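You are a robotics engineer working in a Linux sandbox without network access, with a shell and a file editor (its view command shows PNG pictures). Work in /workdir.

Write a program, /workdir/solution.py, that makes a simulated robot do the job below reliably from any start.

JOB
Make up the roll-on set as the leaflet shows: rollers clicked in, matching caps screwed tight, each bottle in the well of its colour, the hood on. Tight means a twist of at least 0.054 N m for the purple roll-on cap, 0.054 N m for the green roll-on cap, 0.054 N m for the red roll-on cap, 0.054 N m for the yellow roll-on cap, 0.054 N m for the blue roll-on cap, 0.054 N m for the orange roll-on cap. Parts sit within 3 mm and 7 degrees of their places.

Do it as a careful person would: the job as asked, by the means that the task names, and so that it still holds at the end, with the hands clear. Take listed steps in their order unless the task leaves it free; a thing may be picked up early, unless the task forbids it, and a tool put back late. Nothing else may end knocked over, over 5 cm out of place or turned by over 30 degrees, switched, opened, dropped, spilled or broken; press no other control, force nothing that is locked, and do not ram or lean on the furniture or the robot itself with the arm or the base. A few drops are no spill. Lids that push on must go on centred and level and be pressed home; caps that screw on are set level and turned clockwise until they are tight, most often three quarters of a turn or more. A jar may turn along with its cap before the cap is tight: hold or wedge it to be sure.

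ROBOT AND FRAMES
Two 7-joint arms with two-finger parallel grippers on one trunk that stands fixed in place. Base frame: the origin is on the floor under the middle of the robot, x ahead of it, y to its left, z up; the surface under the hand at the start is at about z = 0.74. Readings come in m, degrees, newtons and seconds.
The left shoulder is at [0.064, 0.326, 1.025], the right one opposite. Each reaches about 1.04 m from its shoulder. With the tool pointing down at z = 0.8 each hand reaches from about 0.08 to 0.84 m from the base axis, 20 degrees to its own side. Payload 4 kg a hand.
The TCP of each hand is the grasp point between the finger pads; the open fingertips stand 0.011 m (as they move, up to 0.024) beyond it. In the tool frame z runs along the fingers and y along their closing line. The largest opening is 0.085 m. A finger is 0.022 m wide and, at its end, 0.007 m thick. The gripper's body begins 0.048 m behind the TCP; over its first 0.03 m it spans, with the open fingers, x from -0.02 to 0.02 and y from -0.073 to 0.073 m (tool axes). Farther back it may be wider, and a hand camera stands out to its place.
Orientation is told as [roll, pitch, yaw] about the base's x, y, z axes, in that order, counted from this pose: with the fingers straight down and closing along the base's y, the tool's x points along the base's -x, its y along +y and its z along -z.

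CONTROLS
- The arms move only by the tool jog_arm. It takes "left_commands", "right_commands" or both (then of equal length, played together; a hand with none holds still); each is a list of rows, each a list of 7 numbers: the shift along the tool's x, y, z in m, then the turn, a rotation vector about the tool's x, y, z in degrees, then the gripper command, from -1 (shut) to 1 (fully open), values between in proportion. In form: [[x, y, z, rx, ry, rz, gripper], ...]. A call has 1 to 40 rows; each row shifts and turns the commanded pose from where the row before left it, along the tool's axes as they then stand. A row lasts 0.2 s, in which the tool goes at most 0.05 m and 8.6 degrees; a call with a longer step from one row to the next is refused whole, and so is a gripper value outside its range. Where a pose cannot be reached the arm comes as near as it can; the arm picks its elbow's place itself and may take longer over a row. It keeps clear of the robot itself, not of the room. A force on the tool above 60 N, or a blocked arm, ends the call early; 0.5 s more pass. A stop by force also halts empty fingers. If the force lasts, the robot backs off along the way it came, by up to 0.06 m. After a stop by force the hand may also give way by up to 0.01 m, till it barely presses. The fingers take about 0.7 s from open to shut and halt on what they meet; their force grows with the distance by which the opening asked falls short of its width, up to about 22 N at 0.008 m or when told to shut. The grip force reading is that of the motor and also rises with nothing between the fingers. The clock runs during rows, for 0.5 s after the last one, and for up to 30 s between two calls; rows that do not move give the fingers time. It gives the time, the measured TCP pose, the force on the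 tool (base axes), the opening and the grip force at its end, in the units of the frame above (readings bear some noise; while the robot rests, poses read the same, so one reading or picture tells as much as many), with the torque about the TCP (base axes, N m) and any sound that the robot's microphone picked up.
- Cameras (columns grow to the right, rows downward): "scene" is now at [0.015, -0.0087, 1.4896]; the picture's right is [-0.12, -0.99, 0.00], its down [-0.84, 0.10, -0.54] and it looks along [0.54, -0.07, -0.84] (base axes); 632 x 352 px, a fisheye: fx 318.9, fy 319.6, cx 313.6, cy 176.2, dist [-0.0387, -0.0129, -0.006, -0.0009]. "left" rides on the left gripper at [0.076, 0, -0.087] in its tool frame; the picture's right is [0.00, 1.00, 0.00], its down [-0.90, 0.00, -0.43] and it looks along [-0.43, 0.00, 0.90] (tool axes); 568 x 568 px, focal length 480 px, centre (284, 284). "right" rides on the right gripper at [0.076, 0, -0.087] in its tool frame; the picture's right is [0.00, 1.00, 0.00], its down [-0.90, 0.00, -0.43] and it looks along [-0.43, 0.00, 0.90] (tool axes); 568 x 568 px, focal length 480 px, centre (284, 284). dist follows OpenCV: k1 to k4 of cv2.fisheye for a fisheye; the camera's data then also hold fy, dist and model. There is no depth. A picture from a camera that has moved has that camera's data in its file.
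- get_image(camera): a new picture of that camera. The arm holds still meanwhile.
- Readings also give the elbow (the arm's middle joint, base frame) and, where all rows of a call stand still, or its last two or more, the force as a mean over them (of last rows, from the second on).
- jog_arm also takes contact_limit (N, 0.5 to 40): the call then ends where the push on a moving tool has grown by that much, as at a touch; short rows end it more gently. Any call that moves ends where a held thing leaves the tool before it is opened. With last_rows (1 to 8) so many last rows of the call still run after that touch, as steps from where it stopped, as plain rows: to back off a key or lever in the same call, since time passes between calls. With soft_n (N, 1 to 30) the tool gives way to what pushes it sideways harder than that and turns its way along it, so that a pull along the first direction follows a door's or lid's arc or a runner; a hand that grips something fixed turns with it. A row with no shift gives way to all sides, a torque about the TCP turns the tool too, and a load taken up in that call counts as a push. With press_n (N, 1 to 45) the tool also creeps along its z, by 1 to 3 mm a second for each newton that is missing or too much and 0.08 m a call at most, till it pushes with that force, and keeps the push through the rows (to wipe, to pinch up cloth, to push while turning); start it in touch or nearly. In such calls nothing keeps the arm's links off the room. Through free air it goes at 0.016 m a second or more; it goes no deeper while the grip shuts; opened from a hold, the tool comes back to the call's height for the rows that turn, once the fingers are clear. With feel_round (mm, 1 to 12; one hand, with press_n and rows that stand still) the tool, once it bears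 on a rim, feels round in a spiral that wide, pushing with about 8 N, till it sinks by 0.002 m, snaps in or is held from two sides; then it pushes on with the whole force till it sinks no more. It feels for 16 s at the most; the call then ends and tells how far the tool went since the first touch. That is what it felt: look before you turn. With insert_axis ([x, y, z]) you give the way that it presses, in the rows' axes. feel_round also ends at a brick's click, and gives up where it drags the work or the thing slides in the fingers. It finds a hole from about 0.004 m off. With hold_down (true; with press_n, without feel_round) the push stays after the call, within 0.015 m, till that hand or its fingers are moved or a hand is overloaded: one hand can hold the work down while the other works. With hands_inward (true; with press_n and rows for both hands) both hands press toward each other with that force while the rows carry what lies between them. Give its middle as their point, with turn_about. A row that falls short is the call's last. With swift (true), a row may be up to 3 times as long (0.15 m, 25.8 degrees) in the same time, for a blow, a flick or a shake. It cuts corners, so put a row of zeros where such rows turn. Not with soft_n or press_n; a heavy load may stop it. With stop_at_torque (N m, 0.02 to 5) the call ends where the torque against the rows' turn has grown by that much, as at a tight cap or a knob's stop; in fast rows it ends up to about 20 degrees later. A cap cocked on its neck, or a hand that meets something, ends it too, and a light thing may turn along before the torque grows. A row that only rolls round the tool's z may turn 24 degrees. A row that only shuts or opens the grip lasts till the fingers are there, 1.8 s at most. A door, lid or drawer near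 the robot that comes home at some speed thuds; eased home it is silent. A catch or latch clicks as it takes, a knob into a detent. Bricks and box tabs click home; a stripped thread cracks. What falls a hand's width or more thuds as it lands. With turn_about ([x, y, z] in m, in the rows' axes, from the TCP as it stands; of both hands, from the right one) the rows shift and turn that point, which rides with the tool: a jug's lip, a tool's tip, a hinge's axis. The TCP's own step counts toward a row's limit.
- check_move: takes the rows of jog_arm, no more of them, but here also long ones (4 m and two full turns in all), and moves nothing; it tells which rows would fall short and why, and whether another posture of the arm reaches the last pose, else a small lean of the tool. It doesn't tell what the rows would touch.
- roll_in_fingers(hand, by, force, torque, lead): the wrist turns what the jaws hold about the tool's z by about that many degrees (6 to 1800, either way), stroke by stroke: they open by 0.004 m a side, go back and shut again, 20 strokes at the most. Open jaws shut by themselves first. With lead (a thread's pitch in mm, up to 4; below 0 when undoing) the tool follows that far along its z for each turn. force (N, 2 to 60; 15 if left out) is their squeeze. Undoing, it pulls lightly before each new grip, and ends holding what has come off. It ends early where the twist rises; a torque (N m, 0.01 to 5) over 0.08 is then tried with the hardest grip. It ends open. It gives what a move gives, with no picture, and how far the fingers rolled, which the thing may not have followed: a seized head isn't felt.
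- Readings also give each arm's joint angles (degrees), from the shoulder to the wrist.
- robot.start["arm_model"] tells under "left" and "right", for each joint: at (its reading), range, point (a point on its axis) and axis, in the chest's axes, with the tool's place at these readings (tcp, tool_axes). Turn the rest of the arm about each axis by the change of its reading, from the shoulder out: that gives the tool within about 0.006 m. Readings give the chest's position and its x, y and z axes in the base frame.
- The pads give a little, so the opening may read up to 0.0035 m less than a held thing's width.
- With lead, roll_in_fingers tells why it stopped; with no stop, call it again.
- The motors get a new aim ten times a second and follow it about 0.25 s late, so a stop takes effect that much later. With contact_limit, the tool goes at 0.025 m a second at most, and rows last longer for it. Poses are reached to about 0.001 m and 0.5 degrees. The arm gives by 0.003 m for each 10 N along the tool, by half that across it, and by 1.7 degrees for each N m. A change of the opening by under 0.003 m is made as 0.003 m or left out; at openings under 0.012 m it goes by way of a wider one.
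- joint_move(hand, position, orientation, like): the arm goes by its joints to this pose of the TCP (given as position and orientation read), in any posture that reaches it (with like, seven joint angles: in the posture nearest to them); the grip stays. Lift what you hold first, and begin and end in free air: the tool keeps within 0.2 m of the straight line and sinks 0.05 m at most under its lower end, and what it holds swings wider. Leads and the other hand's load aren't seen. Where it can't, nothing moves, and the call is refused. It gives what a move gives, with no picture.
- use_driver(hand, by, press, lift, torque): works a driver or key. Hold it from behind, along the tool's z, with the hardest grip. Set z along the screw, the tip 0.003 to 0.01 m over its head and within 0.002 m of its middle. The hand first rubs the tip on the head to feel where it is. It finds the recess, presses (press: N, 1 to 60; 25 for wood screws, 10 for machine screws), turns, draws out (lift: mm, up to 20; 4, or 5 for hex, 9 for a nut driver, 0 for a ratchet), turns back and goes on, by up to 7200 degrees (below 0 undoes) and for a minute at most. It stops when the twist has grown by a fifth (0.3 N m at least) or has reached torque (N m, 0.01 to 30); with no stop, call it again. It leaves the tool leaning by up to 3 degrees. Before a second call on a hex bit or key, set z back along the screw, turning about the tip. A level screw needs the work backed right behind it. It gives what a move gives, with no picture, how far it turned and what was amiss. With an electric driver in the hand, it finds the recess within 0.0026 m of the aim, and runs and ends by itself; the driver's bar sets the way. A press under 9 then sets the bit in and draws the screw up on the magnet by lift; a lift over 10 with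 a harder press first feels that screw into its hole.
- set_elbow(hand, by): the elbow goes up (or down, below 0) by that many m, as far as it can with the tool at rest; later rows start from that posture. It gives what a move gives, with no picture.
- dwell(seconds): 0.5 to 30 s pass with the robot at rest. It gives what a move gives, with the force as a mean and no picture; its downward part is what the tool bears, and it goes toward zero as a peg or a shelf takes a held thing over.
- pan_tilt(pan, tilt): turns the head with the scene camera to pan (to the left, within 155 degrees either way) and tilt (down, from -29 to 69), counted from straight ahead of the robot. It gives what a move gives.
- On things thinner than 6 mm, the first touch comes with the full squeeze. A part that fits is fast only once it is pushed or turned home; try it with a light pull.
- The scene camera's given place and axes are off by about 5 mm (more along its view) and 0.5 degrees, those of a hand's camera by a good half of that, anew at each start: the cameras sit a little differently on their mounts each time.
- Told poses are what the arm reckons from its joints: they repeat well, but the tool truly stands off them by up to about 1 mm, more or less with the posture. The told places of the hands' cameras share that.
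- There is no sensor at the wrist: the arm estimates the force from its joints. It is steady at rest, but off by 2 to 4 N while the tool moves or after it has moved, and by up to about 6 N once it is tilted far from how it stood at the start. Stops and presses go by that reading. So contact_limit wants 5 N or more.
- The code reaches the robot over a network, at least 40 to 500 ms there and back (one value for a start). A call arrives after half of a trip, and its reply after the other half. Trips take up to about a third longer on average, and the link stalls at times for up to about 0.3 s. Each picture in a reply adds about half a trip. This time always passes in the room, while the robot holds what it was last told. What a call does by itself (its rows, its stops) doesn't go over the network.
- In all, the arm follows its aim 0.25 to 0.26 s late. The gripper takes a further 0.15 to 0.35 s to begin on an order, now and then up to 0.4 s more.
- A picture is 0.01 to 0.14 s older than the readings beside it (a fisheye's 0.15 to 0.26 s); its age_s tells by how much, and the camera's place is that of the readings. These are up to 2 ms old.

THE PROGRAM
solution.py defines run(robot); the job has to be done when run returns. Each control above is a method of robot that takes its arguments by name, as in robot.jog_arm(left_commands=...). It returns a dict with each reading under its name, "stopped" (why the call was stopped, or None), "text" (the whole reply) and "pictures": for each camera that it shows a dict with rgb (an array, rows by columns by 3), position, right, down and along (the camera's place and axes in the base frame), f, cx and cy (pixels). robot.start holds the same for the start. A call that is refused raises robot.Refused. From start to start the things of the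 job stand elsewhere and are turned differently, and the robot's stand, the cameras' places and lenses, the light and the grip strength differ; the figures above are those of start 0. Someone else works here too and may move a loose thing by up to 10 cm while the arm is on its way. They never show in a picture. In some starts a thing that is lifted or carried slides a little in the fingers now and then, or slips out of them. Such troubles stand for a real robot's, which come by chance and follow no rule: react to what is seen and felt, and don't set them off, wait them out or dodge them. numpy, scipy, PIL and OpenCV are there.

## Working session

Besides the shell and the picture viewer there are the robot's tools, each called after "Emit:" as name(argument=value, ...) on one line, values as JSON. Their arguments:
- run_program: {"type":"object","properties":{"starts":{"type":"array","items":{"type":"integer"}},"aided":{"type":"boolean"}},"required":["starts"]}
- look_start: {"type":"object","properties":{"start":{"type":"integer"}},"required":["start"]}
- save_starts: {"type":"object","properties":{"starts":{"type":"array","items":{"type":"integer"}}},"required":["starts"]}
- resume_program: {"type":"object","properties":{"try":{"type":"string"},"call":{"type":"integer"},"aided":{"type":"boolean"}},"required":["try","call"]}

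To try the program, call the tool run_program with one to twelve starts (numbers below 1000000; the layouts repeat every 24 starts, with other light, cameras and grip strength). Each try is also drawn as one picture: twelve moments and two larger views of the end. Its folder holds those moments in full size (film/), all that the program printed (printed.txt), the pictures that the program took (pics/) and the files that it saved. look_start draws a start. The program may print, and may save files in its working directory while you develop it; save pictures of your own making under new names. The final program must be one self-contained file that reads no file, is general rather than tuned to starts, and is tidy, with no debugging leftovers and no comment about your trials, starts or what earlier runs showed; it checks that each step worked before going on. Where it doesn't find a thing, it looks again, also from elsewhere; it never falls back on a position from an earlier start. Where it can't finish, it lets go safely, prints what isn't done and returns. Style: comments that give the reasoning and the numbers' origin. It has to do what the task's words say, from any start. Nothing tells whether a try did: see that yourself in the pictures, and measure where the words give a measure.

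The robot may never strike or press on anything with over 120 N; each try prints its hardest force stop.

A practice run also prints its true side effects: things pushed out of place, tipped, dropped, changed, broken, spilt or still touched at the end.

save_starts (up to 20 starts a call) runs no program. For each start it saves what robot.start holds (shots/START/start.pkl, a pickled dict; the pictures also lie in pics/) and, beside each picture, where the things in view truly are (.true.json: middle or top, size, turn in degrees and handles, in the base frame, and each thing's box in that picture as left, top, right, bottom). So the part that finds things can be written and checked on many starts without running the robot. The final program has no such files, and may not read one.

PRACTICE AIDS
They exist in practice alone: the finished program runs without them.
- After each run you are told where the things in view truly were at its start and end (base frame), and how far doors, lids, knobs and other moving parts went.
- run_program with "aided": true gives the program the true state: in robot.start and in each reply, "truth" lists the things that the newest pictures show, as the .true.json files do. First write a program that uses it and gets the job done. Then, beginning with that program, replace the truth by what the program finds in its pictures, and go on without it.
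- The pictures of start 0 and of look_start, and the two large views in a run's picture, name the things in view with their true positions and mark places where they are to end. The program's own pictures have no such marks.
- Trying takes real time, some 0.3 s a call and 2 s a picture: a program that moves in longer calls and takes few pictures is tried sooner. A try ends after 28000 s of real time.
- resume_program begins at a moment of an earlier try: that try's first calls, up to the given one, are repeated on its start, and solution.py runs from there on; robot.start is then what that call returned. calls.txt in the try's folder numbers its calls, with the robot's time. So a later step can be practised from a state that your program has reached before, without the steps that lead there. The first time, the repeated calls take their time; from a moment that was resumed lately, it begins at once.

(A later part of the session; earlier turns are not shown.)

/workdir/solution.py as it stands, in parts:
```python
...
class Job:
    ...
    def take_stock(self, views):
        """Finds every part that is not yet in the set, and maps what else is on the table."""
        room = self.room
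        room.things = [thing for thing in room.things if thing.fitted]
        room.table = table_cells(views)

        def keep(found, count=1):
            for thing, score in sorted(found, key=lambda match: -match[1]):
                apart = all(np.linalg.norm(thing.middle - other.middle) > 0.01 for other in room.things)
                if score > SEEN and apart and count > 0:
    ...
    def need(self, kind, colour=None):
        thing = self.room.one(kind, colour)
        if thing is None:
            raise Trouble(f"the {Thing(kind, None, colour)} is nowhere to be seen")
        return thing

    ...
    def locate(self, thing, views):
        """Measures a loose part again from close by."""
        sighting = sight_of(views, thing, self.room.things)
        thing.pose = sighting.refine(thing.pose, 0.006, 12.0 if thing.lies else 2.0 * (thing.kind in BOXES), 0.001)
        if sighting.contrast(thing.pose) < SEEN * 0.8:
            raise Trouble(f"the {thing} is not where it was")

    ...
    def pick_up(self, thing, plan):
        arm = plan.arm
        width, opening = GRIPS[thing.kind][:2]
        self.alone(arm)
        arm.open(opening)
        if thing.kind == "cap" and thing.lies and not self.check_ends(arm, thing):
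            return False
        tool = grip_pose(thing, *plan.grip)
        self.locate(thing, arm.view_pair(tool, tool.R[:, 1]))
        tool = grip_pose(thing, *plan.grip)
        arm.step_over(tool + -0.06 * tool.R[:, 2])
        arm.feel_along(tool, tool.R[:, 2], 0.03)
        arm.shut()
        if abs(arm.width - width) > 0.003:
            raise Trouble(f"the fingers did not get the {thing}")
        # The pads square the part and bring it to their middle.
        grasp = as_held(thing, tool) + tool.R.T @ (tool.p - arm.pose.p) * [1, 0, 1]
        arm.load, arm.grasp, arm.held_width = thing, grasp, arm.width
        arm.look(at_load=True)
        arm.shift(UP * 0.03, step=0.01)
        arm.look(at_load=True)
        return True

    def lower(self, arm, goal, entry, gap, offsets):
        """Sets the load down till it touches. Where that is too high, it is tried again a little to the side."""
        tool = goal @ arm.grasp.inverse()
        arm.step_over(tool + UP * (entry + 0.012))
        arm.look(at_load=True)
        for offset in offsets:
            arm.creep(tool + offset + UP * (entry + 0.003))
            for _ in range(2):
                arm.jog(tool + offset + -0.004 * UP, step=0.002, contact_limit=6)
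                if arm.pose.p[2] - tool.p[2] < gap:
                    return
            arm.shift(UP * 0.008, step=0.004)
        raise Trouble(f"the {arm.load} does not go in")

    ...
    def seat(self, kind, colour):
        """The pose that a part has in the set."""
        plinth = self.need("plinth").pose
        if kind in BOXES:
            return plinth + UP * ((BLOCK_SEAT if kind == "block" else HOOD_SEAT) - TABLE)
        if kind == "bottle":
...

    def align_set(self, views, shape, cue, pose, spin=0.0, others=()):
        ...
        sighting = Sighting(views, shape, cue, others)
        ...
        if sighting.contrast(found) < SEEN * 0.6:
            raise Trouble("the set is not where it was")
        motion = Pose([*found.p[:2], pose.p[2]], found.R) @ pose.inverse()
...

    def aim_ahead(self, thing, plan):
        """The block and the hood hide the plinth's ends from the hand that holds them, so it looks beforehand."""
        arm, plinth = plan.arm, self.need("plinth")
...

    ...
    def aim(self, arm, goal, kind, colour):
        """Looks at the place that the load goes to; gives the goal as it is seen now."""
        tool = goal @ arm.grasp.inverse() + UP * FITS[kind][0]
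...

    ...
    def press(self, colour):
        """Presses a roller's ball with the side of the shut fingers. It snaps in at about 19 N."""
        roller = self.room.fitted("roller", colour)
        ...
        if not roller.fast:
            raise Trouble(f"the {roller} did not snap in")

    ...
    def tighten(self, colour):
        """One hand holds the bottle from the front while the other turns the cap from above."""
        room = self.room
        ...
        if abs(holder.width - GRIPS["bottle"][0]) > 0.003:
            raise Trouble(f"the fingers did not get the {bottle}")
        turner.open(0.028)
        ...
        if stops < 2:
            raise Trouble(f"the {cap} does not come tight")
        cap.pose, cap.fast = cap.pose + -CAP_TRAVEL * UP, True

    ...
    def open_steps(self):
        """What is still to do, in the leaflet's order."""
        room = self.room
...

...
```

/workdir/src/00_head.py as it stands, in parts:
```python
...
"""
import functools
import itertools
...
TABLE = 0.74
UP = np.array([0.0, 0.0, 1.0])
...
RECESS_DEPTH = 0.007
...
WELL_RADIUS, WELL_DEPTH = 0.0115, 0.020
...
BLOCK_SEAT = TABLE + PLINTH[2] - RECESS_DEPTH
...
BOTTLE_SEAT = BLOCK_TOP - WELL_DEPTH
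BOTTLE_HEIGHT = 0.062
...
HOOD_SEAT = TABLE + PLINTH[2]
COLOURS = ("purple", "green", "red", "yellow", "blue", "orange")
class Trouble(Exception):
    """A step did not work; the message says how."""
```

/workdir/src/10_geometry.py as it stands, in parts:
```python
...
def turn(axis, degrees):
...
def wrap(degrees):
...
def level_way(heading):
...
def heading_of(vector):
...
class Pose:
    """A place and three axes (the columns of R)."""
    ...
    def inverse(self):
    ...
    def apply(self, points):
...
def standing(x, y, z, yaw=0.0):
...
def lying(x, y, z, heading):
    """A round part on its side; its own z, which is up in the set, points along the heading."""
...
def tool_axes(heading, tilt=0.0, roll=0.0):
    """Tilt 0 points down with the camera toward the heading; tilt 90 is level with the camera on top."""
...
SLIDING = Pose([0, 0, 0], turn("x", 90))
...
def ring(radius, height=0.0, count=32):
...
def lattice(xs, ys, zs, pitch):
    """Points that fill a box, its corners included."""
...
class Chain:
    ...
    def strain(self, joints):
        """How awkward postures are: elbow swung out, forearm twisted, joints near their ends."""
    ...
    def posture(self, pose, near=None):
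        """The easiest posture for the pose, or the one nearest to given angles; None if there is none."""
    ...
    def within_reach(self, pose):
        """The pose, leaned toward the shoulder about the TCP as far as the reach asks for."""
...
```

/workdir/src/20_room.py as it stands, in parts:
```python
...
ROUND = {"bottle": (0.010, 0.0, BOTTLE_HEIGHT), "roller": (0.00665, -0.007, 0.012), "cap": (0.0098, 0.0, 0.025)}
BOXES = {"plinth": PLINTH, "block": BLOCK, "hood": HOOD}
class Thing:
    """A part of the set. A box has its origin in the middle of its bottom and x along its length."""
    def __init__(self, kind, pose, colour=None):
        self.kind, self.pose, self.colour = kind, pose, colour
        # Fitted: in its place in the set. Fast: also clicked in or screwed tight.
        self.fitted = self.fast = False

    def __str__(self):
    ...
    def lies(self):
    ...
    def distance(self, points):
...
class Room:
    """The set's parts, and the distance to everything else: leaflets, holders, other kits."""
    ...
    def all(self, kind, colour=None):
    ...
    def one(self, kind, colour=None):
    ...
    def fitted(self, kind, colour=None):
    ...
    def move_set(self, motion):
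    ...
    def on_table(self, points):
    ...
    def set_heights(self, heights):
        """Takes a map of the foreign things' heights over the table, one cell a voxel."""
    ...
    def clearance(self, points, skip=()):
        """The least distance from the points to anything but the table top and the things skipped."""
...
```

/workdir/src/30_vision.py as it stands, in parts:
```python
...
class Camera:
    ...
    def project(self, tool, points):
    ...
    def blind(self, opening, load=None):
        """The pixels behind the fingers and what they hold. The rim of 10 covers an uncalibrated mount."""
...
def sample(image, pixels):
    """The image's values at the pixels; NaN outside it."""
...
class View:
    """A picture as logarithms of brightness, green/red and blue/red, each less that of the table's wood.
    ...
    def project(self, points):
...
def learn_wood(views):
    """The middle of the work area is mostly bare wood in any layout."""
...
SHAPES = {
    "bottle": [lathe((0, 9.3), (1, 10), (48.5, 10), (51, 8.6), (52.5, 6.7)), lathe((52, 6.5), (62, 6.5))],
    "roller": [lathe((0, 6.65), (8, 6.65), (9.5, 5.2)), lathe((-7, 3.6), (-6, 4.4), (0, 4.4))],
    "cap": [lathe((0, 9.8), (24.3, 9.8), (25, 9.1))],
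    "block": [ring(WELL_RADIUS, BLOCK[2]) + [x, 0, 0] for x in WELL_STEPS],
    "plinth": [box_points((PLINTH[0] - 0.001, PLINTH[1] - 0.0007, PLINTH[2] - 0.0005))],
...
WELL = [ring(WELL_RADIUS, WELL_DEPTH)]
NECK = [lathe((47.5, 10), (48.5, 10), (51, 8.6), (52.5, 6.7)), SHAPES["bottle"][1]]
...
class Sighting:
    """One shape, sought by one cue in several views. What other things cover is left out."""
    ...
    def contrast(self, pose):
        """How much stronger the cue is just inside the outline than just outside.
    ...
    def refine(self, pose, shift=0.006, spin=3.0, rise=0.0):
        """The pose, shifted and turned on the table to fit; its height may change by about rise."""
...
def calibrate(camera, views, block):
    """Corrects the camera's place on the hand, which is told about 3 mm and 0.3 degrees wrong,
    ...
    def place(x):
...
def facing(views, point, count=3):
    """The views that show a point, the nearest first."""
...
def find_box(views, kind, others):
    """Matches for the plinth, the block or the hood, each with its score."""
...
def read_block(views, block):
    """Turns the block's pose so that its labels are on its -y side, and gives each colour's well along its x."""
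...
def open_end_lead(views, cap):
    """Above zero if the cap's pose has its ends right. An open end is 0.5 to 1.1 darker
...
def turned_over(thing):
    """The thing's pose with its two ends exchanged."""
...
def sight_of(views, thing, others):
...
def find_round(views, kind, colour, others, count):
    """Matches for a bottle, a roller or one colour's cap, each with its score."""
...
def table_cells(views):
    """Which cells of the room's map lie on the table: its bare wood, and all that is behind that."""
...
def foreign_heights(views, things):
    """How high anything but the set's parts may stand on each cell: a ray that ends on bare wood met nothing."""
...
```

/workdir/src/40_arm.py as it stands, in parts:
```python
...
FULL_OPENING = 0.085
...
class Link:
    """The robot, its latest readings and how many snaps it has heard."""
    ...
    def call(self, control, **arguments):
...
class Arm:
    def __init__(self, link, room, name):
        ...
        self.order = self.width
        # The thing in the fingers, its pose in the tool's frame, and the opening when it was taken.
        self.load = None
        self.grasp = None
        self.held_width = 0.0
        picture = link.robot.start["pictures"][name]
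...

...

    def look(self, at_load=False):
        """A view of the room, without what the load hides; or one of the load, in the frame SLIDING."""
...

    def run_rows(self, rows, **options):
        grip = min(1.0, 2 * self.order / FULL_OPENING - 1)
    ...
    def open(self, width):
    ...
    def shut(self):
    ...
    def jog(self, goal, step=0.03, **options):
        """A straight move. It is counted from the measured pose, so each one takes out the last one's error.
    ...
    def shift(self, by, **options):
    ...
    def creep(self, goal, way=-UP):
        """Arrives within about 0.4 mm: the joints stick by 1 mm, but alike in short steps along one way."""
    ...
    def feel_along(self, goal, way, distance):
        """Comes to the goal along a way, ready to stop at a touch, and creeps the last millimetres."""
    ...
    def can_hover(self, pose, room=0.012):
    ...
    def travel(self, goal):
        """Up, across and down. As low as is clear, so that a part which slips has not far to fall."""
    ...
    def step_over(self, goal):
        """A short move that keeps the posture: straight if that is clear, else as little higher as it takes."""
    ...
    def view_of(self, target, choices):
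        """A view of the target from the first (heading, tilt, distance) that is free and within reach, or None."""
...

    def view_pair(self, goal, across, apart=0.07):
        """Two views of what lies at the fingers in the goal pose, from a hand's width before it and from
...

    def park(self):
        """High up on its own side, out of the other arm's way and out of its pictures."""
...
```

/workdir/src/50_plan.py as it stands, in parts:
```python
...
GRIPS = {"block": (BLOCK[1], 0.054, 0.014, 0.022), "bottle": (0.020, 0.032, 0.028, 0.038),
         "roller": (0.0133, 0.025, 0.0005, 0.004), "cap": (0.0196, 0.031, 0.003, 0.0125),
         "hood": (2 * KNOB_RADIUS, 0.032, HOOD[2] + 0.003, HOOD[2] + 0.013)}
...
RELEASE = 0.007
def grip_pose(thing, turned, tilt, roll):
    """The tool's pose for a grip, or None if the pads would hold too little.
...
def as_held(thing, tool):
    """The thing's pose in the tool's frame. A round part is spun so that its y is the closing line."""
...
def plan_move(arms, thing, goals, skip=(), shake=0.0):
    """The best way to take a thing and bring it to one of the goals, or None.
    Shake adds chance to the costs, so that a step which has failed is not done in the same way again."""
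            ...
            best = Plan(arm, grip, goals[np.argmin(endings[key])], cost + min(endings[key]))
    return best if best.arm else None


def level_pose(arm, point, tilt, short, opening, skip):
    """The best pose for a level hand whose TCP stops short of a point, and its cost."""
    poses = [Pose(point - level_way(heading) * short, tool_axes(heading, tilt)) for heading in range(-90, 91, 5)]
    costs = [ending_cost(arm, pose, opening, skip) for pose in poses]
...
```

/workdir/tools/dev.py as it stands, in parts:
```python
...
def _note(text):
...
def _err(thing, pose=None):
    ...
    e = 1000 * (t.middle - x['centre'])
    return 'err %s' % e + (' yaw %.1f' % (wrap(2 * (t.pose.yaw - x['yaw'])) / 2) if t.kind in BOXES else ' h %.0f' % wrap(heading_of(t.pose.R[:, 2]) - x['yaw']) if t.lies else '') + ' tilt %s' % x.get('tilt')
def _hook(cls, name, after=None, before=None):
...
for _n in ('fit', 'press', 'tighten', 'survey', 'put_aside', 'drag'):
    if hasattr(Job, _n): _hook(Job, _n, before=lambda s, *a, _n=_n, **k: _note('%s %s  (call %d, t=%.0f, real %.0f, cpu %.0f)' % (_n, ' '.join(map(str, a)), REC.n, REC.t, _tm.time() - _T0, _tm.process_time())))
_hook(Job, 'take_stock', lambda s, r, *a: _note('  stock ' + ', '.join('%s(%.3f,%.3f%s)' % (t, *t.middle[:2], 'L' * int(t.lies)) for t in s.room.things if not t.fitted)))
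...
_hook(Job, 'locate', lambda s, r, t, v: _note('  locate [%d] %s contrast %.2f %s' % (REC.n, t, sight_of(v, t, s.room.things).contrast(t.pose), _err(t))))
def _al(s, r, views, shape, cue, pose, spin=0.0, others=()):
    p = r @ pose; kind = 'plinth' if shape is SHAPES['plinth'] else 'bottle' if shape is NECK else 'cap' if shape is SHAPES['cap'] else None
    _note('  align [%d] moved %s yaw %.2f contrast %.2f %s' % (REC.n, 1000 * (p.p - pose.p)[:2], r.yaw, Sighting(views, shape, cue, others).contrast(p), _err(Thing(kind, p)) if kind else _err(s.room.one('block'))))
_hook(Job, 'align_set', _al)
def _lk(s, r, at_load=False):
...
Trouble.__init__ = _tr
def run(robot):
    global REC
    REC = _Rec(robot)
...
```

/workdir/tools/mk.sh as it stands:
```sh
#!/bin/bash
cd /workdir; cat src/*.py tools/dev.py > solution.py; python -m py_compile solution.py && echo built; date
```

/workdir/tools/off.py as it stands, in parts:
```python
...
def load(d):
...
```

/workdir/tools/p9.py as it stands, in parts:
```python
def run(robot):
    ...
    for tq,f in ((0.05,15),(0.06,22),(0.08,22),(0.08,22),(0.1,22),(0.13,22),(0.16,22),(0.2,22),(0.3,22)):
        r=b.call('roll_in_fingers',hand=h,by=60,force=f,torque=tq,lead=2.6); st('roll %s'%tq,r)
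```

View /tmp/m.png

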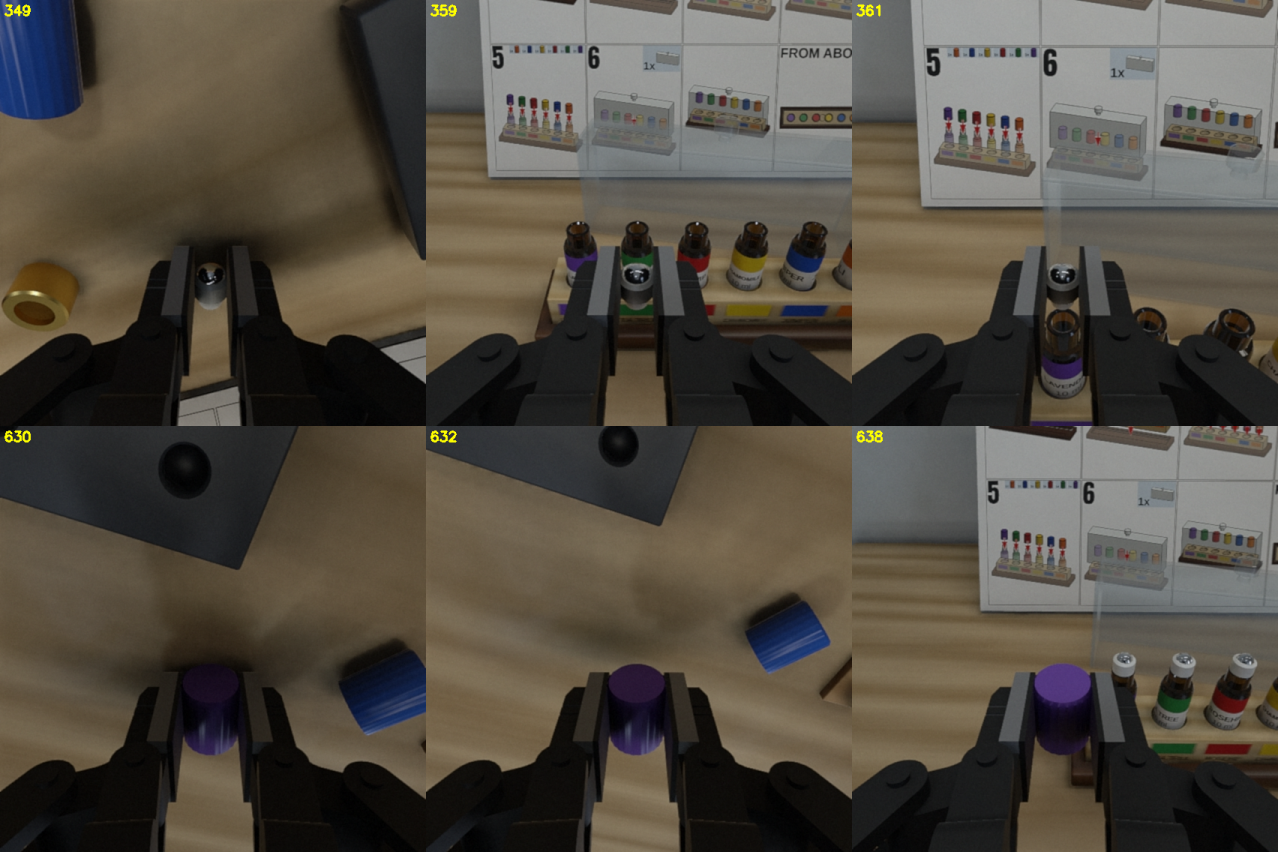

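```bash
cd /workdir; python - <<'E'
p='src/40_arm.py'; s=open(p).read()
old=s[s.index("    def view_pair("):s.index("    def park(")]
new='''    def view_pair(self, goal, target, across, apart=0.07):
        """Two views of the target's points, from a hand's width before the goal pose and from either side.
        They give depth too, and they share the arm's small errors with the move that follows."""
        clear = (~self.camera.blind(self.width, self.load_points())).astype(np.float32)
        best, most = None, 0.0
        stands = ((0.075, 0.01), (0.075, -0.02), (0.11, -0.02), (0.075, 0.03), (0.11, 0.03), (0.075, 0.08), (0.075, 0.13))
        for (back, lift), middle in itertools.product(stands, (0.0, -0.5, 0.5)):
            hover = goal + (UP * lift - goal.R[:, 2] * back)
            poses = [self.chain.within_reach(hover + across * apart * (middle + share)) for share in (-0.5, 0.5)]
            shown = min(np.nan_to_num(sample(clear, self.camera.project(pose, target))).mean() for pose in poses)
            if shown > most + 0.1 and all(self.can_hover(pose) for pose in poses):
                best, most = poses, shown
        if best is None:
            raise Trouble(f"the {self.name} hand has no room to look")
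        self.travel(best[0])
        views = [self.look()]
        self.step_over(best[1])
        return views + [self.look()]

'''
s=s.replace(old,new)
old=s[s.index("    def look("):s.index("    def run_rows(")]
new='''    def load_points(self):
        """What the load hides from the camera, in the tool's frame. The hood is clear."""
        return self.grasp.apply(self.load.points()) if self.load and self.load.kind != "hood" else None

    def look(self, at_load=False):
        """A view of the room, without what the load hides; or one of the load, in the frame SLIDING."""
        picture = self.link.call("get_image", camera=self.name)["pictures"][self.name]
        if at_load:
            return View(picture["rgb"], self.camera, SLIDING, self.width)
        return View(picture["rgb"], self.camera, self.pose, self.width, self.load_points())

'''
s=s.replace(old,new)
s=s.replace('''        # The thing in the fingers, its pose in the tool's frame, and the opening when it was taken.
        self.load = None
        self.grasp = None
''','''        # The thing in the fingers, its pose in the tool's frame, and the tool's pose and opening when it was taken.
        self.load = None
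        self.grasp = None
        self.taken_at = None
''')
open(p,'w').write(s)
p='src/20_room.py'; s=open(p).read()
s=s.replace('''        # Fitted: in its place in the set. Fast: also clicked in or screwed tight.
        self.fitted = self.fast = False
''','''        # Oriented: known which way round it lies. Fitted: in its place in the set. Fast: clicked in or screwed tight.
        self.oriented = self.fitted = self.fast = False
''')
open(p,'w').write(s)
p='src/00_head.py'; s=open(p).read()
s=s.replace("import functools","import collections\nimport functools")
open(p,'w').write(s)
E
cat > src/60_job.py <<'E'
# ---------------------------------------------------------------- the job

# For each kind: how far it goes into its place, and how much too high it may end.
FITS = {"block": (RECESS_DEPTH, 0.003), "bottle": (WELL_DEPTH, 0.008), "roller": (0.007, 0.0045),
        "cap": (0.0165, 0.003), "hood": (0.081, 0.005)}
# A cap that rests on its thread has its open end this far above the bottle's bottom; two turns take it 5 mm down.
CAP_REST, CAP_TRAVEL, THREAD_PITCH = 0.0575, 0.005, 2.6
# The job asks for 0.054 N m. The wrist's reading is rough, so nearly twice that is given.
TIGHT = 0.1
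# A true part's outline has a contrast of 0.35 or more.
SEEN = 0.25
# A plan that costs this much has a finger within 2 mm of something, or a joint at its end.
AWKWARD = 10.0


class Job:
    def __init__(self, robot):
        self.link, self.room = Link(robot), Room()
        self.arms = [Arm(self.link, self.room, name) for name in ("left", "right")]
        self.calibrated = False
        self.wells = {}
        self.surveys = 0
        self.shake = 0.0

    def alone(self, arm):
        for other in self.arms:
            if other is not arm:
                other.park()

    def need(self, kind, colour=None):
        thing = self.room.one(kind, colour)
        if thing is None:
            raise Trouble(f"the {Thing(kind, None, colour)} is nowhere to be seen")
        return thing

    def besides(self, *things):
        """All other parts but those in the hands."""
        return [t for t in self.room.things if t not in things and t not in [arm.load for arm in self.arms]]

    # ------------------------------------------------------------ taking stock

    def sweep(self):
        """Overlapping views straight down on the table, each time from other places."""
        views, axes = [], tool_axes(0, 25.5)
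        aside = level_way(137.5 * self.surveys) * 0.035 * (self.surveys > 0)
        self.surveys += 1
        for arm, ys in zip(self.arms, ((0.36, 0.22, 0.08), (-0.47, -0.33, -0.19, -0.05))):
            self.alone(arm)
            arm.open(FULL_OPENING)
            for row, x in enumerate((0.44, 0.58, 0.72)):
                for y in ys[::(-1) ** row]:
                    pose = Pose(aside + [x, y, TABLE + 0.38] - axes @ arm.camera.mount.p, axes)
                    (arm.travel if row == 0 and y == ys[0] else arm.jog)(pose)
                    views.append(arm.look())
        return views

    def check_set(self, views):
        """Finds the set again, and takes out of it any part that is not seen in its place."""
        room, plinth = self.room, self.room.fitted("plinth")
        sighting = Sighting(facing(views, plinth.middle, 4), SHAPES["plinth"], "dark", self.besides(plinth))
        found = sighting.refine(plinth.pose, 0.008, 3.0)
        if sighting.contrast(found) < SEEN * 0.6:
            matches = find_box(views, "plinth", [])
            if not matches:
                raise Trouble("the plinth is nowhere to be seen")
            found = max(matches, key=lambda match: match[1])[0].pose
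        room.move_set(found @ plinth.pose.inverse())
        for thing in room.all("roller") + room.all("cap"):
            if thing.fitted and not thing.fast:
                sighting = sight_of(facing(views, thing.middle, 4), thing, [])
                thing.fitted = sighting.contrast(sighting.refine(thing.pose, 0.003, 0.0)) > SEEN * 0.6

    def take_stock(self, views):
        """Finds every part that is not yet in the set, and maps what else is on the table."""
        room = self.room
        room.things = [thing for thing in room.things if thing.fitted]
        room.table = table_cells(views)

        def keep(found, count=1):
            for thing, score in sorted(found, key=lambda match: -match[1]):
                apart = all(np.linalg.norm(thing.middle - other.middle) > 0.01 for other in room.things)
                if score > SEEN and apart and count > 0:
                    room.things.append(thing)
                    count -= 1

        for kind in ("block", "plinth", "hood"):
            if not room.one(kind):
                keep(find_box(views, kind, room.things))
        for colour in COLOURS:
            if not room.one("cap", colour):
                keep(find_round(views, "cap", colour, room.things, 1))
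        missing = [colour for colour in COLOURS if not room.one("bottle", colour)]
        bottles = find_round(views, "bottle", None, room.things, len(missing)) if missing else []
        for colour in missing:
            keep([match for match in bottles if match[0].colour == colour])
        missing = len(COLOURS) - len(room.all("roller"))
        if missing:
            keep(find_round(views, "roller", None, room.things, missing), missing)
        room.set_heights(foreign_heights(views, room.things))

    def calibrate_cameras(self, views):
        """Each camera looks at the block from all four sides."""
        block = self.need("block")
        for arm in self.arms[::-1]:
            self.alone(arm)
            choices = [[(block.pose.yaw + side + off, tilt, 0.21) for off in (0, 20, -20) for tilt in (0, 12, 25, 38, 50)]
                       for side in (0, 90, 180, 270)]
            around = [view for view in (arm.view_of(block.middle, choice) for choice in choices) if view]
            far = facing([view for view in views if view.camera is arm.camera], block.middle, 2)
            block.pose = calibrate(arm.camera, around + far, block.pose)
        self.calibrated = True

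    def survey(self):
        views = self.sweep()
        if not self.calibrated:
            learn_wood(views)
            self.take_stock(views)
            self.calibrate_cameras(views)
        if self.room.fitted("plinth"):
            self.check_set(views)
        self.take_stock(views)
        self.need("hood")
        self.need("plinth").fitted = True

    # ------------------------------------------------------------ taking and putting

    def locate(self, thing, views):
        """Measures a loose part again from close by."""
        sighting = sight_of(views, thing, self.room.things)
        thing.pose = sighting.refine(thing.pose, 0.006, 12.0 if thing.lies else 2.0 * (thing.kind in BOXES), 0.0006)
        if sighting.contrast(thing.pose) < SEEN * 0.8:
            raise Trouble(f"the {thing} is not where it was")

    def orient(self, arm, thing):
        """From above, a lying cap's ends look alike and the block's labels do not show: it takes a slanting look."""
        self.alone(arm)
        if thing.kind == "block":
            choices = [[(thing.pose.yaw + side + off, tilt, 0.24) for off in (0, 25, -25) for tilt in (60, -10, 50, 0)]
                       for side in (90, 270)]
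            views = [view for view in (arm.view_of(thing.middle, choice) for choice in choices) if view]
            self.locate(thing, views)
            self.wells = read_block(views, thing)
        else:
            axis = heading_of(thing.pose.R[:, 2])
            view = arm.view_of(thing.middle, [(axis + side, tilt, 0.18) for tilt in (60, -10, 50, 0) for side in (0, 180)])
            if view:
                self.locate(thing, [view])
                if open_end_lead([view], thing) < 0:
                    thing.pose = turned_over(thing)
        thing.oriented = True

    def pick_up(self, thing, plan):
        arm = plan.arm
        width, opening = GRIPS[thing.kind][:2]
        self.alone(arm)
        arm.open(opening)
        tool = grip_pose(thing, *plan.grip)
        self.locate(thing, arm.view_pair(tool, thing.pose.apply(np.vstack(SHAPES[thing.kind])), tool.R[:, 1]))
        tool = grip_pose(thing, *plan.grip)
        arm.step_over(tool + -0.06 * tool.R[:, 2])
        arm.feel_along(tool, tool.R[:, 2], 0.03)
        arm.shut()
        if abs(arm.width - width) > 0.003:
            raise Trouble(f"the fingers did not get the {thing}")
        # The pads square the part and bring it to their middle.
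        grasp = as_held(thing, tool) + tool.R.T @ (tool.p - arm.pose.p) * [1, 0, 1]
        arm.load, arm.grasp, arm.taken_at, arm.held_width = thing, grasp, arm.pose, arm.width
        arm.look(at_load=True)
        arm.shift(UP * 0.03, step=0.01)

    def let_go(self, arm):
        arm.open(min(FULL_OPENING, arm.width + RELEASE))
        arm.jog(arm.chain.within_reach(arm.pose + -0.05 * arm.pose.R[:, 2]), step=0.01)

    def put_down(self, arm, tool):
        """Sets the load on the table, with the tool at about this pose."""
        arm.travel(arm.chain.within_reach(tool + UP * 0.03))
        arm.jog(tool + UP * 0.008, step=0.005)
        arm.jog(tool + -0.001 * UP, step=0.002, contact_limit=6)
        self.let_go(arm)

    def free_places(self, thing):
        """Roomy poses on the table: for the hood out of the hands' way to the set, for a small part well within reach."""
        room = self.room
        lane = self.need("plinth").pose.apply(lattice((-0.16, 0.16), (-0.4, 0.0), (0.02, 0.02), 0.04))
        places = []
        for (x, y, _), heading in itertools.product(lattice((0.36, 0.72), (-0.44, 0.36), (0, 0), 0.04), (0, 45, 90, -45)):
            if thing.kind in ("roller", "cap"):
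                pose = lying(x, y, TABLE + ROUND[thing.kind][0], heading)
            else:
                pose = standing(x, y, TABLE, heading)
            points = pose.apply(thing.points())
            if all(room.on_table(points + 0.04 * way) for way in ring(1.0, 0, 4)):
                worth = min(room.clearance(points, [thing]), 0.07)
                if thing.kind == "hood":
                    worth += min(Thing("hood", pose).distance(lane).min(), 0.06)
                else:
                    worth -= 0.1 * abs(x - 0.5) + 0.02 * abs(y)
                places.append((worth, pose))
        return [pose for _, pose in sorted(places, key=lambda place: -place[0])[:12]]

    def put_aside(self, thing, plan=None):
        plan = plan or plan_move(self.arms, thing, self.free_places(thing), (), self.shake)
        if plan is None:
            raise Trouble(f"no hand can move the {thing}")
        self.pick_up(thing, plan)
        self.put_down(plan.arm, plan.goal @ plan.arm.grasp.inverse())

    # ------------------------------------------------------------ fitting parts into the set

    def seat(self, kind, colour):
        """The pose that a part has in the set."""
        plinth = self.need("plinth").pose
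        if kind in BOXES:
            return plinth + UP * ((BLOCK_SEAT if kind == "block" else HOOD_SEAT) - TABLE)
        if kind == "bottle":
            return plinth @ Pose([self.wells[colour], 0, BOTTLE_SEAT - TABLE])
        return self.room.fitted("bottle", colour).pose + UP * (BOTTLE_HEIGHT if kind == "roller" else CAP_REST)

    def align_set(self, arm, tool, shape, cue, pose, others=()):
        """Looks at one feature of the set from near the tool's pose and moves the whole set with it; gives that motion."""
        whole = shape is SHAPES["plinth"]
        across, apart = (pose.R @ [0.8, 0.6, 0], 0.14) if whole else (tool.R[:, 1], 0.07)
        sighting = Sighting(arm.view_pair(tool, pose.apply(np.vstack(shape)), across, apart), shape, cue, others)
        found = sighting.refine(pose, 0.006, 2.0 * whole, 0.0005)
        if sighting.contrast(found) < SEEN * 0.6:
            raise Trouble("the set is not where it was")
        motion = Pose([*found.p[:2], pose.p[2]], found.R) @ pose.inverse()
        self.room.move_set(motion)
        return motion

    def aim_ahead(self, thing, plan):
        """The block and the hood hide the plinth's ends from the hand that holds them, so it looks beforehand."""
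        plinth = self.need("plinth")
        self.alone(plan.arm)
        tool = plan.goal @ as_held(thing, grip_pose(thing, *plan.grip)).inverse()
        hover = Pose([*plinth.pose.p[:2], TABLE + 0.11], tool.R)
        plan.goal = self.align_set(plan.arm, hover, SHAPES["plinth"], "dark", plinth.pose, self.besides(plinth)) @ plan.goal

    def aim(self, arm, goal, colour):
        """Looks at the place that the load goes to; gives the goal as it is seen now."""
        room, kind = self.room, arm.load.kind
        tool = goal @ arm.grasp.inverse() + UP * FITS[kind][0]
        if kind == "bottle":
            return self.align_set(arm, tool, WELL, "dark", goal, [t for t in room.all("bottle") if t.fitted]) @ goal
        if kind in ROUND:
            return self.align_set(arm, tool, NECK, "dark", room.fitted("bottle", colour).pose, room.all("roller", colour)) @ goal
        plinth = room.one("plinth")
        views = arm.view_pair(tool, plinth.pose.apply(plinth.points()), goal.R[:, 1], 0.12)
        if Sighting(views, SHAPES["plinth"], "dark", self.besides(plinth)).contrast(plinth.pose) < SEEN * 0.6:
            raise Trouble("the set is not where it was")
        return goal

    def lower(self, arm, goal):
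        """Sets the load down till it touches. Where that is too high, it is tried again a little to each side."""
        entry, gap = FITS[arm.load.kind]
        tool = goal @ arm.grasp.inverse()
        arm.step_over(tool + UP * (entry + 0.012))
        arm.look(at_load=True)
        for offset in [np.zeros(3), *ring(0.001, 0, 4) @ self.need("plinth").pose.R.T]:
            arm.creep(tool + offset + UP * (entry + 0.003))
            # The force reading is rough, so a touch counts only if it comes twice.
            for _ in range(2):
                arm.jog(tool + offset + -0.004 * UP, step=0.002, contact_limit=6)
                if arm.pose.p[2] - tool.p[2] < gap:
                    return
            arm.shift(UP * 0.008, step=0.004)
        arm.jog(tool + UP * (entry + 0.012), step=0.01)
        raise Trouble(f"the {arm.load} does not go in")

    def fit(self, kind, colour):
        """Brings one part to its place, or first does what that needs: a closer look, or making room."""
        room, seat, hood = self.room, self.seat(kind, colour), self.need("hood")
        goals = [seat, seat @ standing(0, 0, 0, 180)] if kind == "hood" else [seat]
        below = [thing for thing in room.things if thing.fitted and (thing.colour == colour or kind in BOXES)]
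        thing = self.need(kind, colour) if kind != "roller" else next((t for t in room.all(kind) if not t.fitted), None)
        if thing is None:
            raise Trouble("a roller is nowhere to be seen")
        if not thing.oriented and (kind == "block" or kind == "cap" and thing.lies):
            self.orient(self.arms[int(thing.middle[1] < 0)], thing)
        plan = plan_move(self.arms, thing, goals, below, self.shake)
        if plan.cost > AWKWARD and thing is not hood:
            aside = plan_move(self.arms, thing, self.free_places(thing), (), self.shake)
            if aside.cost > AWKWARD or plan.cost == math.inf:
                room.things.remove(hood)
                without = plan_move(self.arms, thing, goals, below, self.shake)
                room.things.append(hood)
                if without.cost < min(plan.cost, aside.cost + AWKWARD) - AWKWARD / 2:
                    return self.put_aside(hood)
            if aside.cost < plan.cost - AWKWARD / 2:
                return self.put_aside(thing, aside)
        if plan.cost == math.inf:
            raise Trouble(f"no hand can bring the {thing} to its place")
        if kind in BOXES:
            self.aim_ahead(thing, plan)
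        self.pick_up(thing, plan)
        goal = self.aim(plan.arm, plan.goal, colour)
        snaps = self.link.snaps
        self.lower(plan.arm, goal)
        self.let_go(plan.arm)
        thing.pose, thing.colour, thing.fitted = goal, colour, True
        thing.fast = kind == "roller" and self.link.snaps > snaps

    # ------------------------------------------------------------ making parts fast

    def press(self, kind, colour):
        """Presses a roller's ball with the side of the shut fingers. It snaps in at about 19 N."""
        roller = self.room.fitted(kind, colour)
        skip = [roller, self.room.fitted("bottle", colour)]
        arm = min(self.arms, key=lambda arm: np.linalg.norm(arm.pose.p - roller.pose.p))
        pose, cost = level_pose(arm, roller.pose.p + UP * (ROUND[kind][2] + 0.011), 90, 0.0, skip)
        if cost > AWKWARD:
            return self.put_aside(self.need("hood"))
        self.alone(arm)
        arm.travel(pose + UP * 0.02)
        arm.shut()
        arm.creep(pose + UP * 0.005)
        snaps = self.link.snaps
        for force in (24, 34):
            arm.jog(pose + -0.035 * UP, step=0.0015, contact_limit=force)
            arm.jog(pose + UP * 0.005, step=0.005)
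            if self.link.snaps > snaps:
                roller.fast = True
                break
        arm.shift(UP * 0.02)
        if not roller.fast:
            raise Trouble(f"the {roller} did not snap in")

    def turning_plan(self, bottle):
        """The arm that turns a bottle's cap, its pose, and how the bottle is moved for that.
        A hand that points straight down does not reach a far set. The other hand then lifts the bottle
        by 1 mm a degree and leans it toward the robot, about the middle of what stays in the well."""
        for lean in range(0, 13, 2):
            pivot = Pose(bottle.pose.p + UP * (WELL_DEPTH - lean / 1000) / 2, self.need("plinth").pose.R)
            motion = (pivot + UP * lean / 1000) @ Pose([0, 0, 0], turn("x", lean)) @ pivot.inverse()
            choices = []
            for arm, heading in itertools.product(self.arms, range(0, 360, 15)):
                pose = motion @ Pose(bottle.pose.p + UP * (CAP_REST + 0.0375), tool_axes(heading))
                joints, stretch = arm.chain.posture(pose), arm.chain.stretch(pose + UP * 0.03)
                if joints is not None and stretch < arm.chain.reach - 0.006:
                    choices.append((arm.chain.strain(joints) + (joints[6] / 40) ** 2 + stretch * 50, arm, pose))
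            if choices:
                return *min(choices, key=lambda choice: choice[0])[1:], lean, motion
        raise Trouble(f"no hand gets above the {bottle}")

    def tighten(self, kind, colour):
        """One hand holds the bottle from the front while the other turns the cap from above."""
        room = self.room
        bottle, cap = room.fitted("bottle", colour), room.fitted(kind, colour)
        turner, _, lean, _ = self.turning_plan(bottle)
        holder = self.arms[turner is self.arms[0]]
        skip = [thing for thing in room.things if thing.fitted and thing.colour == colour] + [room.one("block")]
        # At this height the pads are 3 mm above the block and 4 mm under the tight cap.
        hold, cost = level_pose(holder, bottle.pose.p + UP * (0.037 + lean * 0.0004), 82 - lean, 0.028, skip)
        if cost > AWKWARD:
            return self.put_aside(self.need("hood"))
        self.alone(holder)
        holder.open(0.028)
        hold = self.align_set(holder, hold, SHAPES[kind], colour, cap.pose) @ hold
        holder.step_over(hold + -0.06 * hold.R[:, 2])
        holder.feel_along(hold, hold.R[:, 2], 0.04)
        holder.shut()
        if abs(holder.width - GRIPS["bottle"][0]) > 0.003:
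            raise Trouble(f"the fingers did not get the {bottle}")
        _, above, _, motion = self.turning_plan(bottle)
        if lean:
            holder.jog(motion @ hold, step=0.002)
        turner.open(0.028)
        above = self.align_set(turner, above, SHAPES[kind], colour, motion @ cap.pose) @ above
        turner.step_over(above + -0.03 * above.R[:, 2])
        turner.feel_along(above, above.R[:, 2], 0.025)
        # The first stop may be a catch in the thread; a second one at once shows that the cap is tight.
        stops = 0
        for _ in range(6):
            reply = self.link.call("roll_in_fingers", hand=turner.name, by=360, force=15, torque=TIGHT, lead=THREAD_PITCH)
            stops = stops + 1 if "torque" in (reply["stopped"] or "") else 0
            if stops == 2:
                break
        turner.order = turner.width
        turner.jog(turner.chain.within_reach(turner.pose + -0.04 * above.R[:, 2]), step=0.01)
        if lean:
            holder.jog(hold, step=0.002)
        self.let_go(holder)
        if stops < 2:
            raise Trouble(f"the {cap} does not come tight")
        cap.pose, cap.fast = cap.pose + -CAP_TRAVEL * UP, True

    # ------------------------------------------------------------ the order of work

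    def open_steps(self):
        """What is still to do, in the leaflet's order."""
        row = sorted(COLOURS, key=lambda colour: self.wells.get(colour, 0))
        steps = [("fit", "block", None)] + [("fit", "bottle", colour) for colour in row]
        steps += [(action, "roller", colour) for colour in row for action in ("fit", "press")]
        steps += [(action, "cap", colour) for action in ("fit", "tighten") for colour in row]
        steps += [("fit", "hood", None)]
        parts = [self.room.fitted(kind, colour) for _, kind, colour in steps]
        return [step for step, part in zip(steps, parts) if not (part and (step[0] == "fit" or part.fast))]

    def back_off(self):
        """Puts what a hand holds back where it came from, and draws both hands out of the work."""
        for arm in sorted(self.arms, key=lambda arm: -arm.pose.p[2]):
            try:
                if arm.load:
                    self.put_down(arm, arm.taken_at)
                elif arm.pose.p[2] < TABLE + 0.13:
                    self.let_go(arm)
                arm.park()
            except Trouble as trouble:
                print(trouble)

    def work(self):
        tries, failures, surveyed = collections.Counter(), collections.Counter(), False
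        while self.open_steps():
            step = action, kind, colour = self.open_steps()[0]
            tries[step] += 1
            if failures[step] > 5 or tries[step] > 16:
                break
            self.shake = 2.0 * failures[step]
            try:
                if surveyed:
                    getattr(self, action)(kind, colour)
                else:
                    self.survey()
                surveyed = True
            except Trouble as trouble:
                print(f"{trouble}; looking again")
                failures[step] += 1
                surveyed = False
                self.back_off()
        self.back_off()
        for action, kind, colour in self.open_steps():
            print(f"not done: {action} the {Thing(kind, None, colour)}")


def run(robot):
    Job(robot).work()
E
python - <<'E'
p='/workdir/src/50_plan.py'; s=open(p).read()
s=s.replace("    return best if best.arm else None\n","    return best\n").replace("bring it to one of the goals, or None.","bring it to one of the goals; its cost is infinite if there is none.")
s=s.replace("def level_pose(arm, point, tilt, short, opening, skip):\n    \"\"\"The best pose for a level hand whose TCP stops short of a point, and its cost.\"\"\"","def level_pose(arm, point, tilt, opening, skip):\n    \"\"\"The best pose for a level hand that has the middle of its pads at a point, and its cost.\"\"\"").replace("level_way(heading) * short","level_way(heading) * 0.012")
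open(p,'w').write(s)
p='/workdir/src/60_job.py'; s=open(p).read()
s=s.replace("        if plan is None:\n            raise Trouble(f\"no hand can move","        if plan.cost == math.inf:\n            raise Trouble(f\"no hand can move")
open(p,'w').write(s)
p='/workdir/tools/dev.py'; s=open(p).read()
old=s[s.index("def _al("):s.index("_hook(Job, 'align_set'")]
s=s.replace(old,'''_VP = []
_hook(Arm, 'view_pair', lambda s, r, *a: _VP.__setitem__(slice(None), r))
def _al(s, r, arm, tool, shape, cue, pose, others=()):
    p = r @ pose; kind = 'plinth' if shape is SHAPES['plinth'] else 'bottle' if shape is NECK else 'cap' if shape is SHAPES['cap'] else None
    _note('  align [%d] moved %s yaw %.2f contrast %.2f %s' % (REC.n, 1000 * (p.p - pose.p)[:2], r.yaw, Sighting(_VP, shape, cue, others).contrast(p), _err(Thing(kind, p)) if kind else _err(s.room.one('block'))))
''')
s=s.replace("' '.join(map(str, a))","' '.join(map(str, a[:2]))")
s=s.replace("' h %.0f' % wrap(heading_of(t.pose.R[:, 2]) - x['yaw']) if t.lies else ''","' h %.0f' % wrap(heading_of(t.pose.R[:, 2]) - x['yaw']) if t.lies and t.kind == 'cap' else ''")
s+='''
'''
s=s.replace("def run(robot):\n    global REC",'''def _state(job):
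    return dict(things=job.room.things, foreign=job.room.foreign, table=job.room.table, wells=job.wells, cams=[(a.camera.mount.p, a.camera.mount.R, a.camera.wood) for a in job.arms])
def _save(job, *a, **k):
    st = _state(job); st['things'] = [dict(t.__dict__, pose=(t.pose.p, t.pose.R)) for t in st['things']]
    if _save.last is not st['foreign']: _save.last = st['foreign']; _save.n = REC.n; np.save('foreign%d.npy' % REC.n, st['foreign'].astype(np.float16))
    st['foreign'] = 'foreign%d.npy' % _save.n
    _pk.dump(st, open('state%d.pkl' % REC.n, 'wb'))
_save.last = None
for _n in ('fit', 'press', 'tighten'): _hook(Job, _n, before=_save)
def _restore(job, path):
    st = _pk.load(open(path, 'rb')); room = job.room
    for d in st['things']:
        t = Thing(d['kind'], None); t.__dict__.update(d); t.pose = Pose(*d['pose']); room.things.append(t)
    room.foreign = np.load(path.rsplit('/', 1)[0] + '/' + st['foreign']).astype(np.float32); room.table = st['table']; job.wells = st['wells']; job.calibrated = True
    for a, (p, R, w) in zip(job.arms, st['cams']): a.camera.mount = Pose(p, R); a.camera.wood = w
def run(robot):
    global REC''')
open(p,'w').write(s)
E
tools/mk.sh
```

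```text
built
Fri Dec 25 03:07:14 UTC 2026
```

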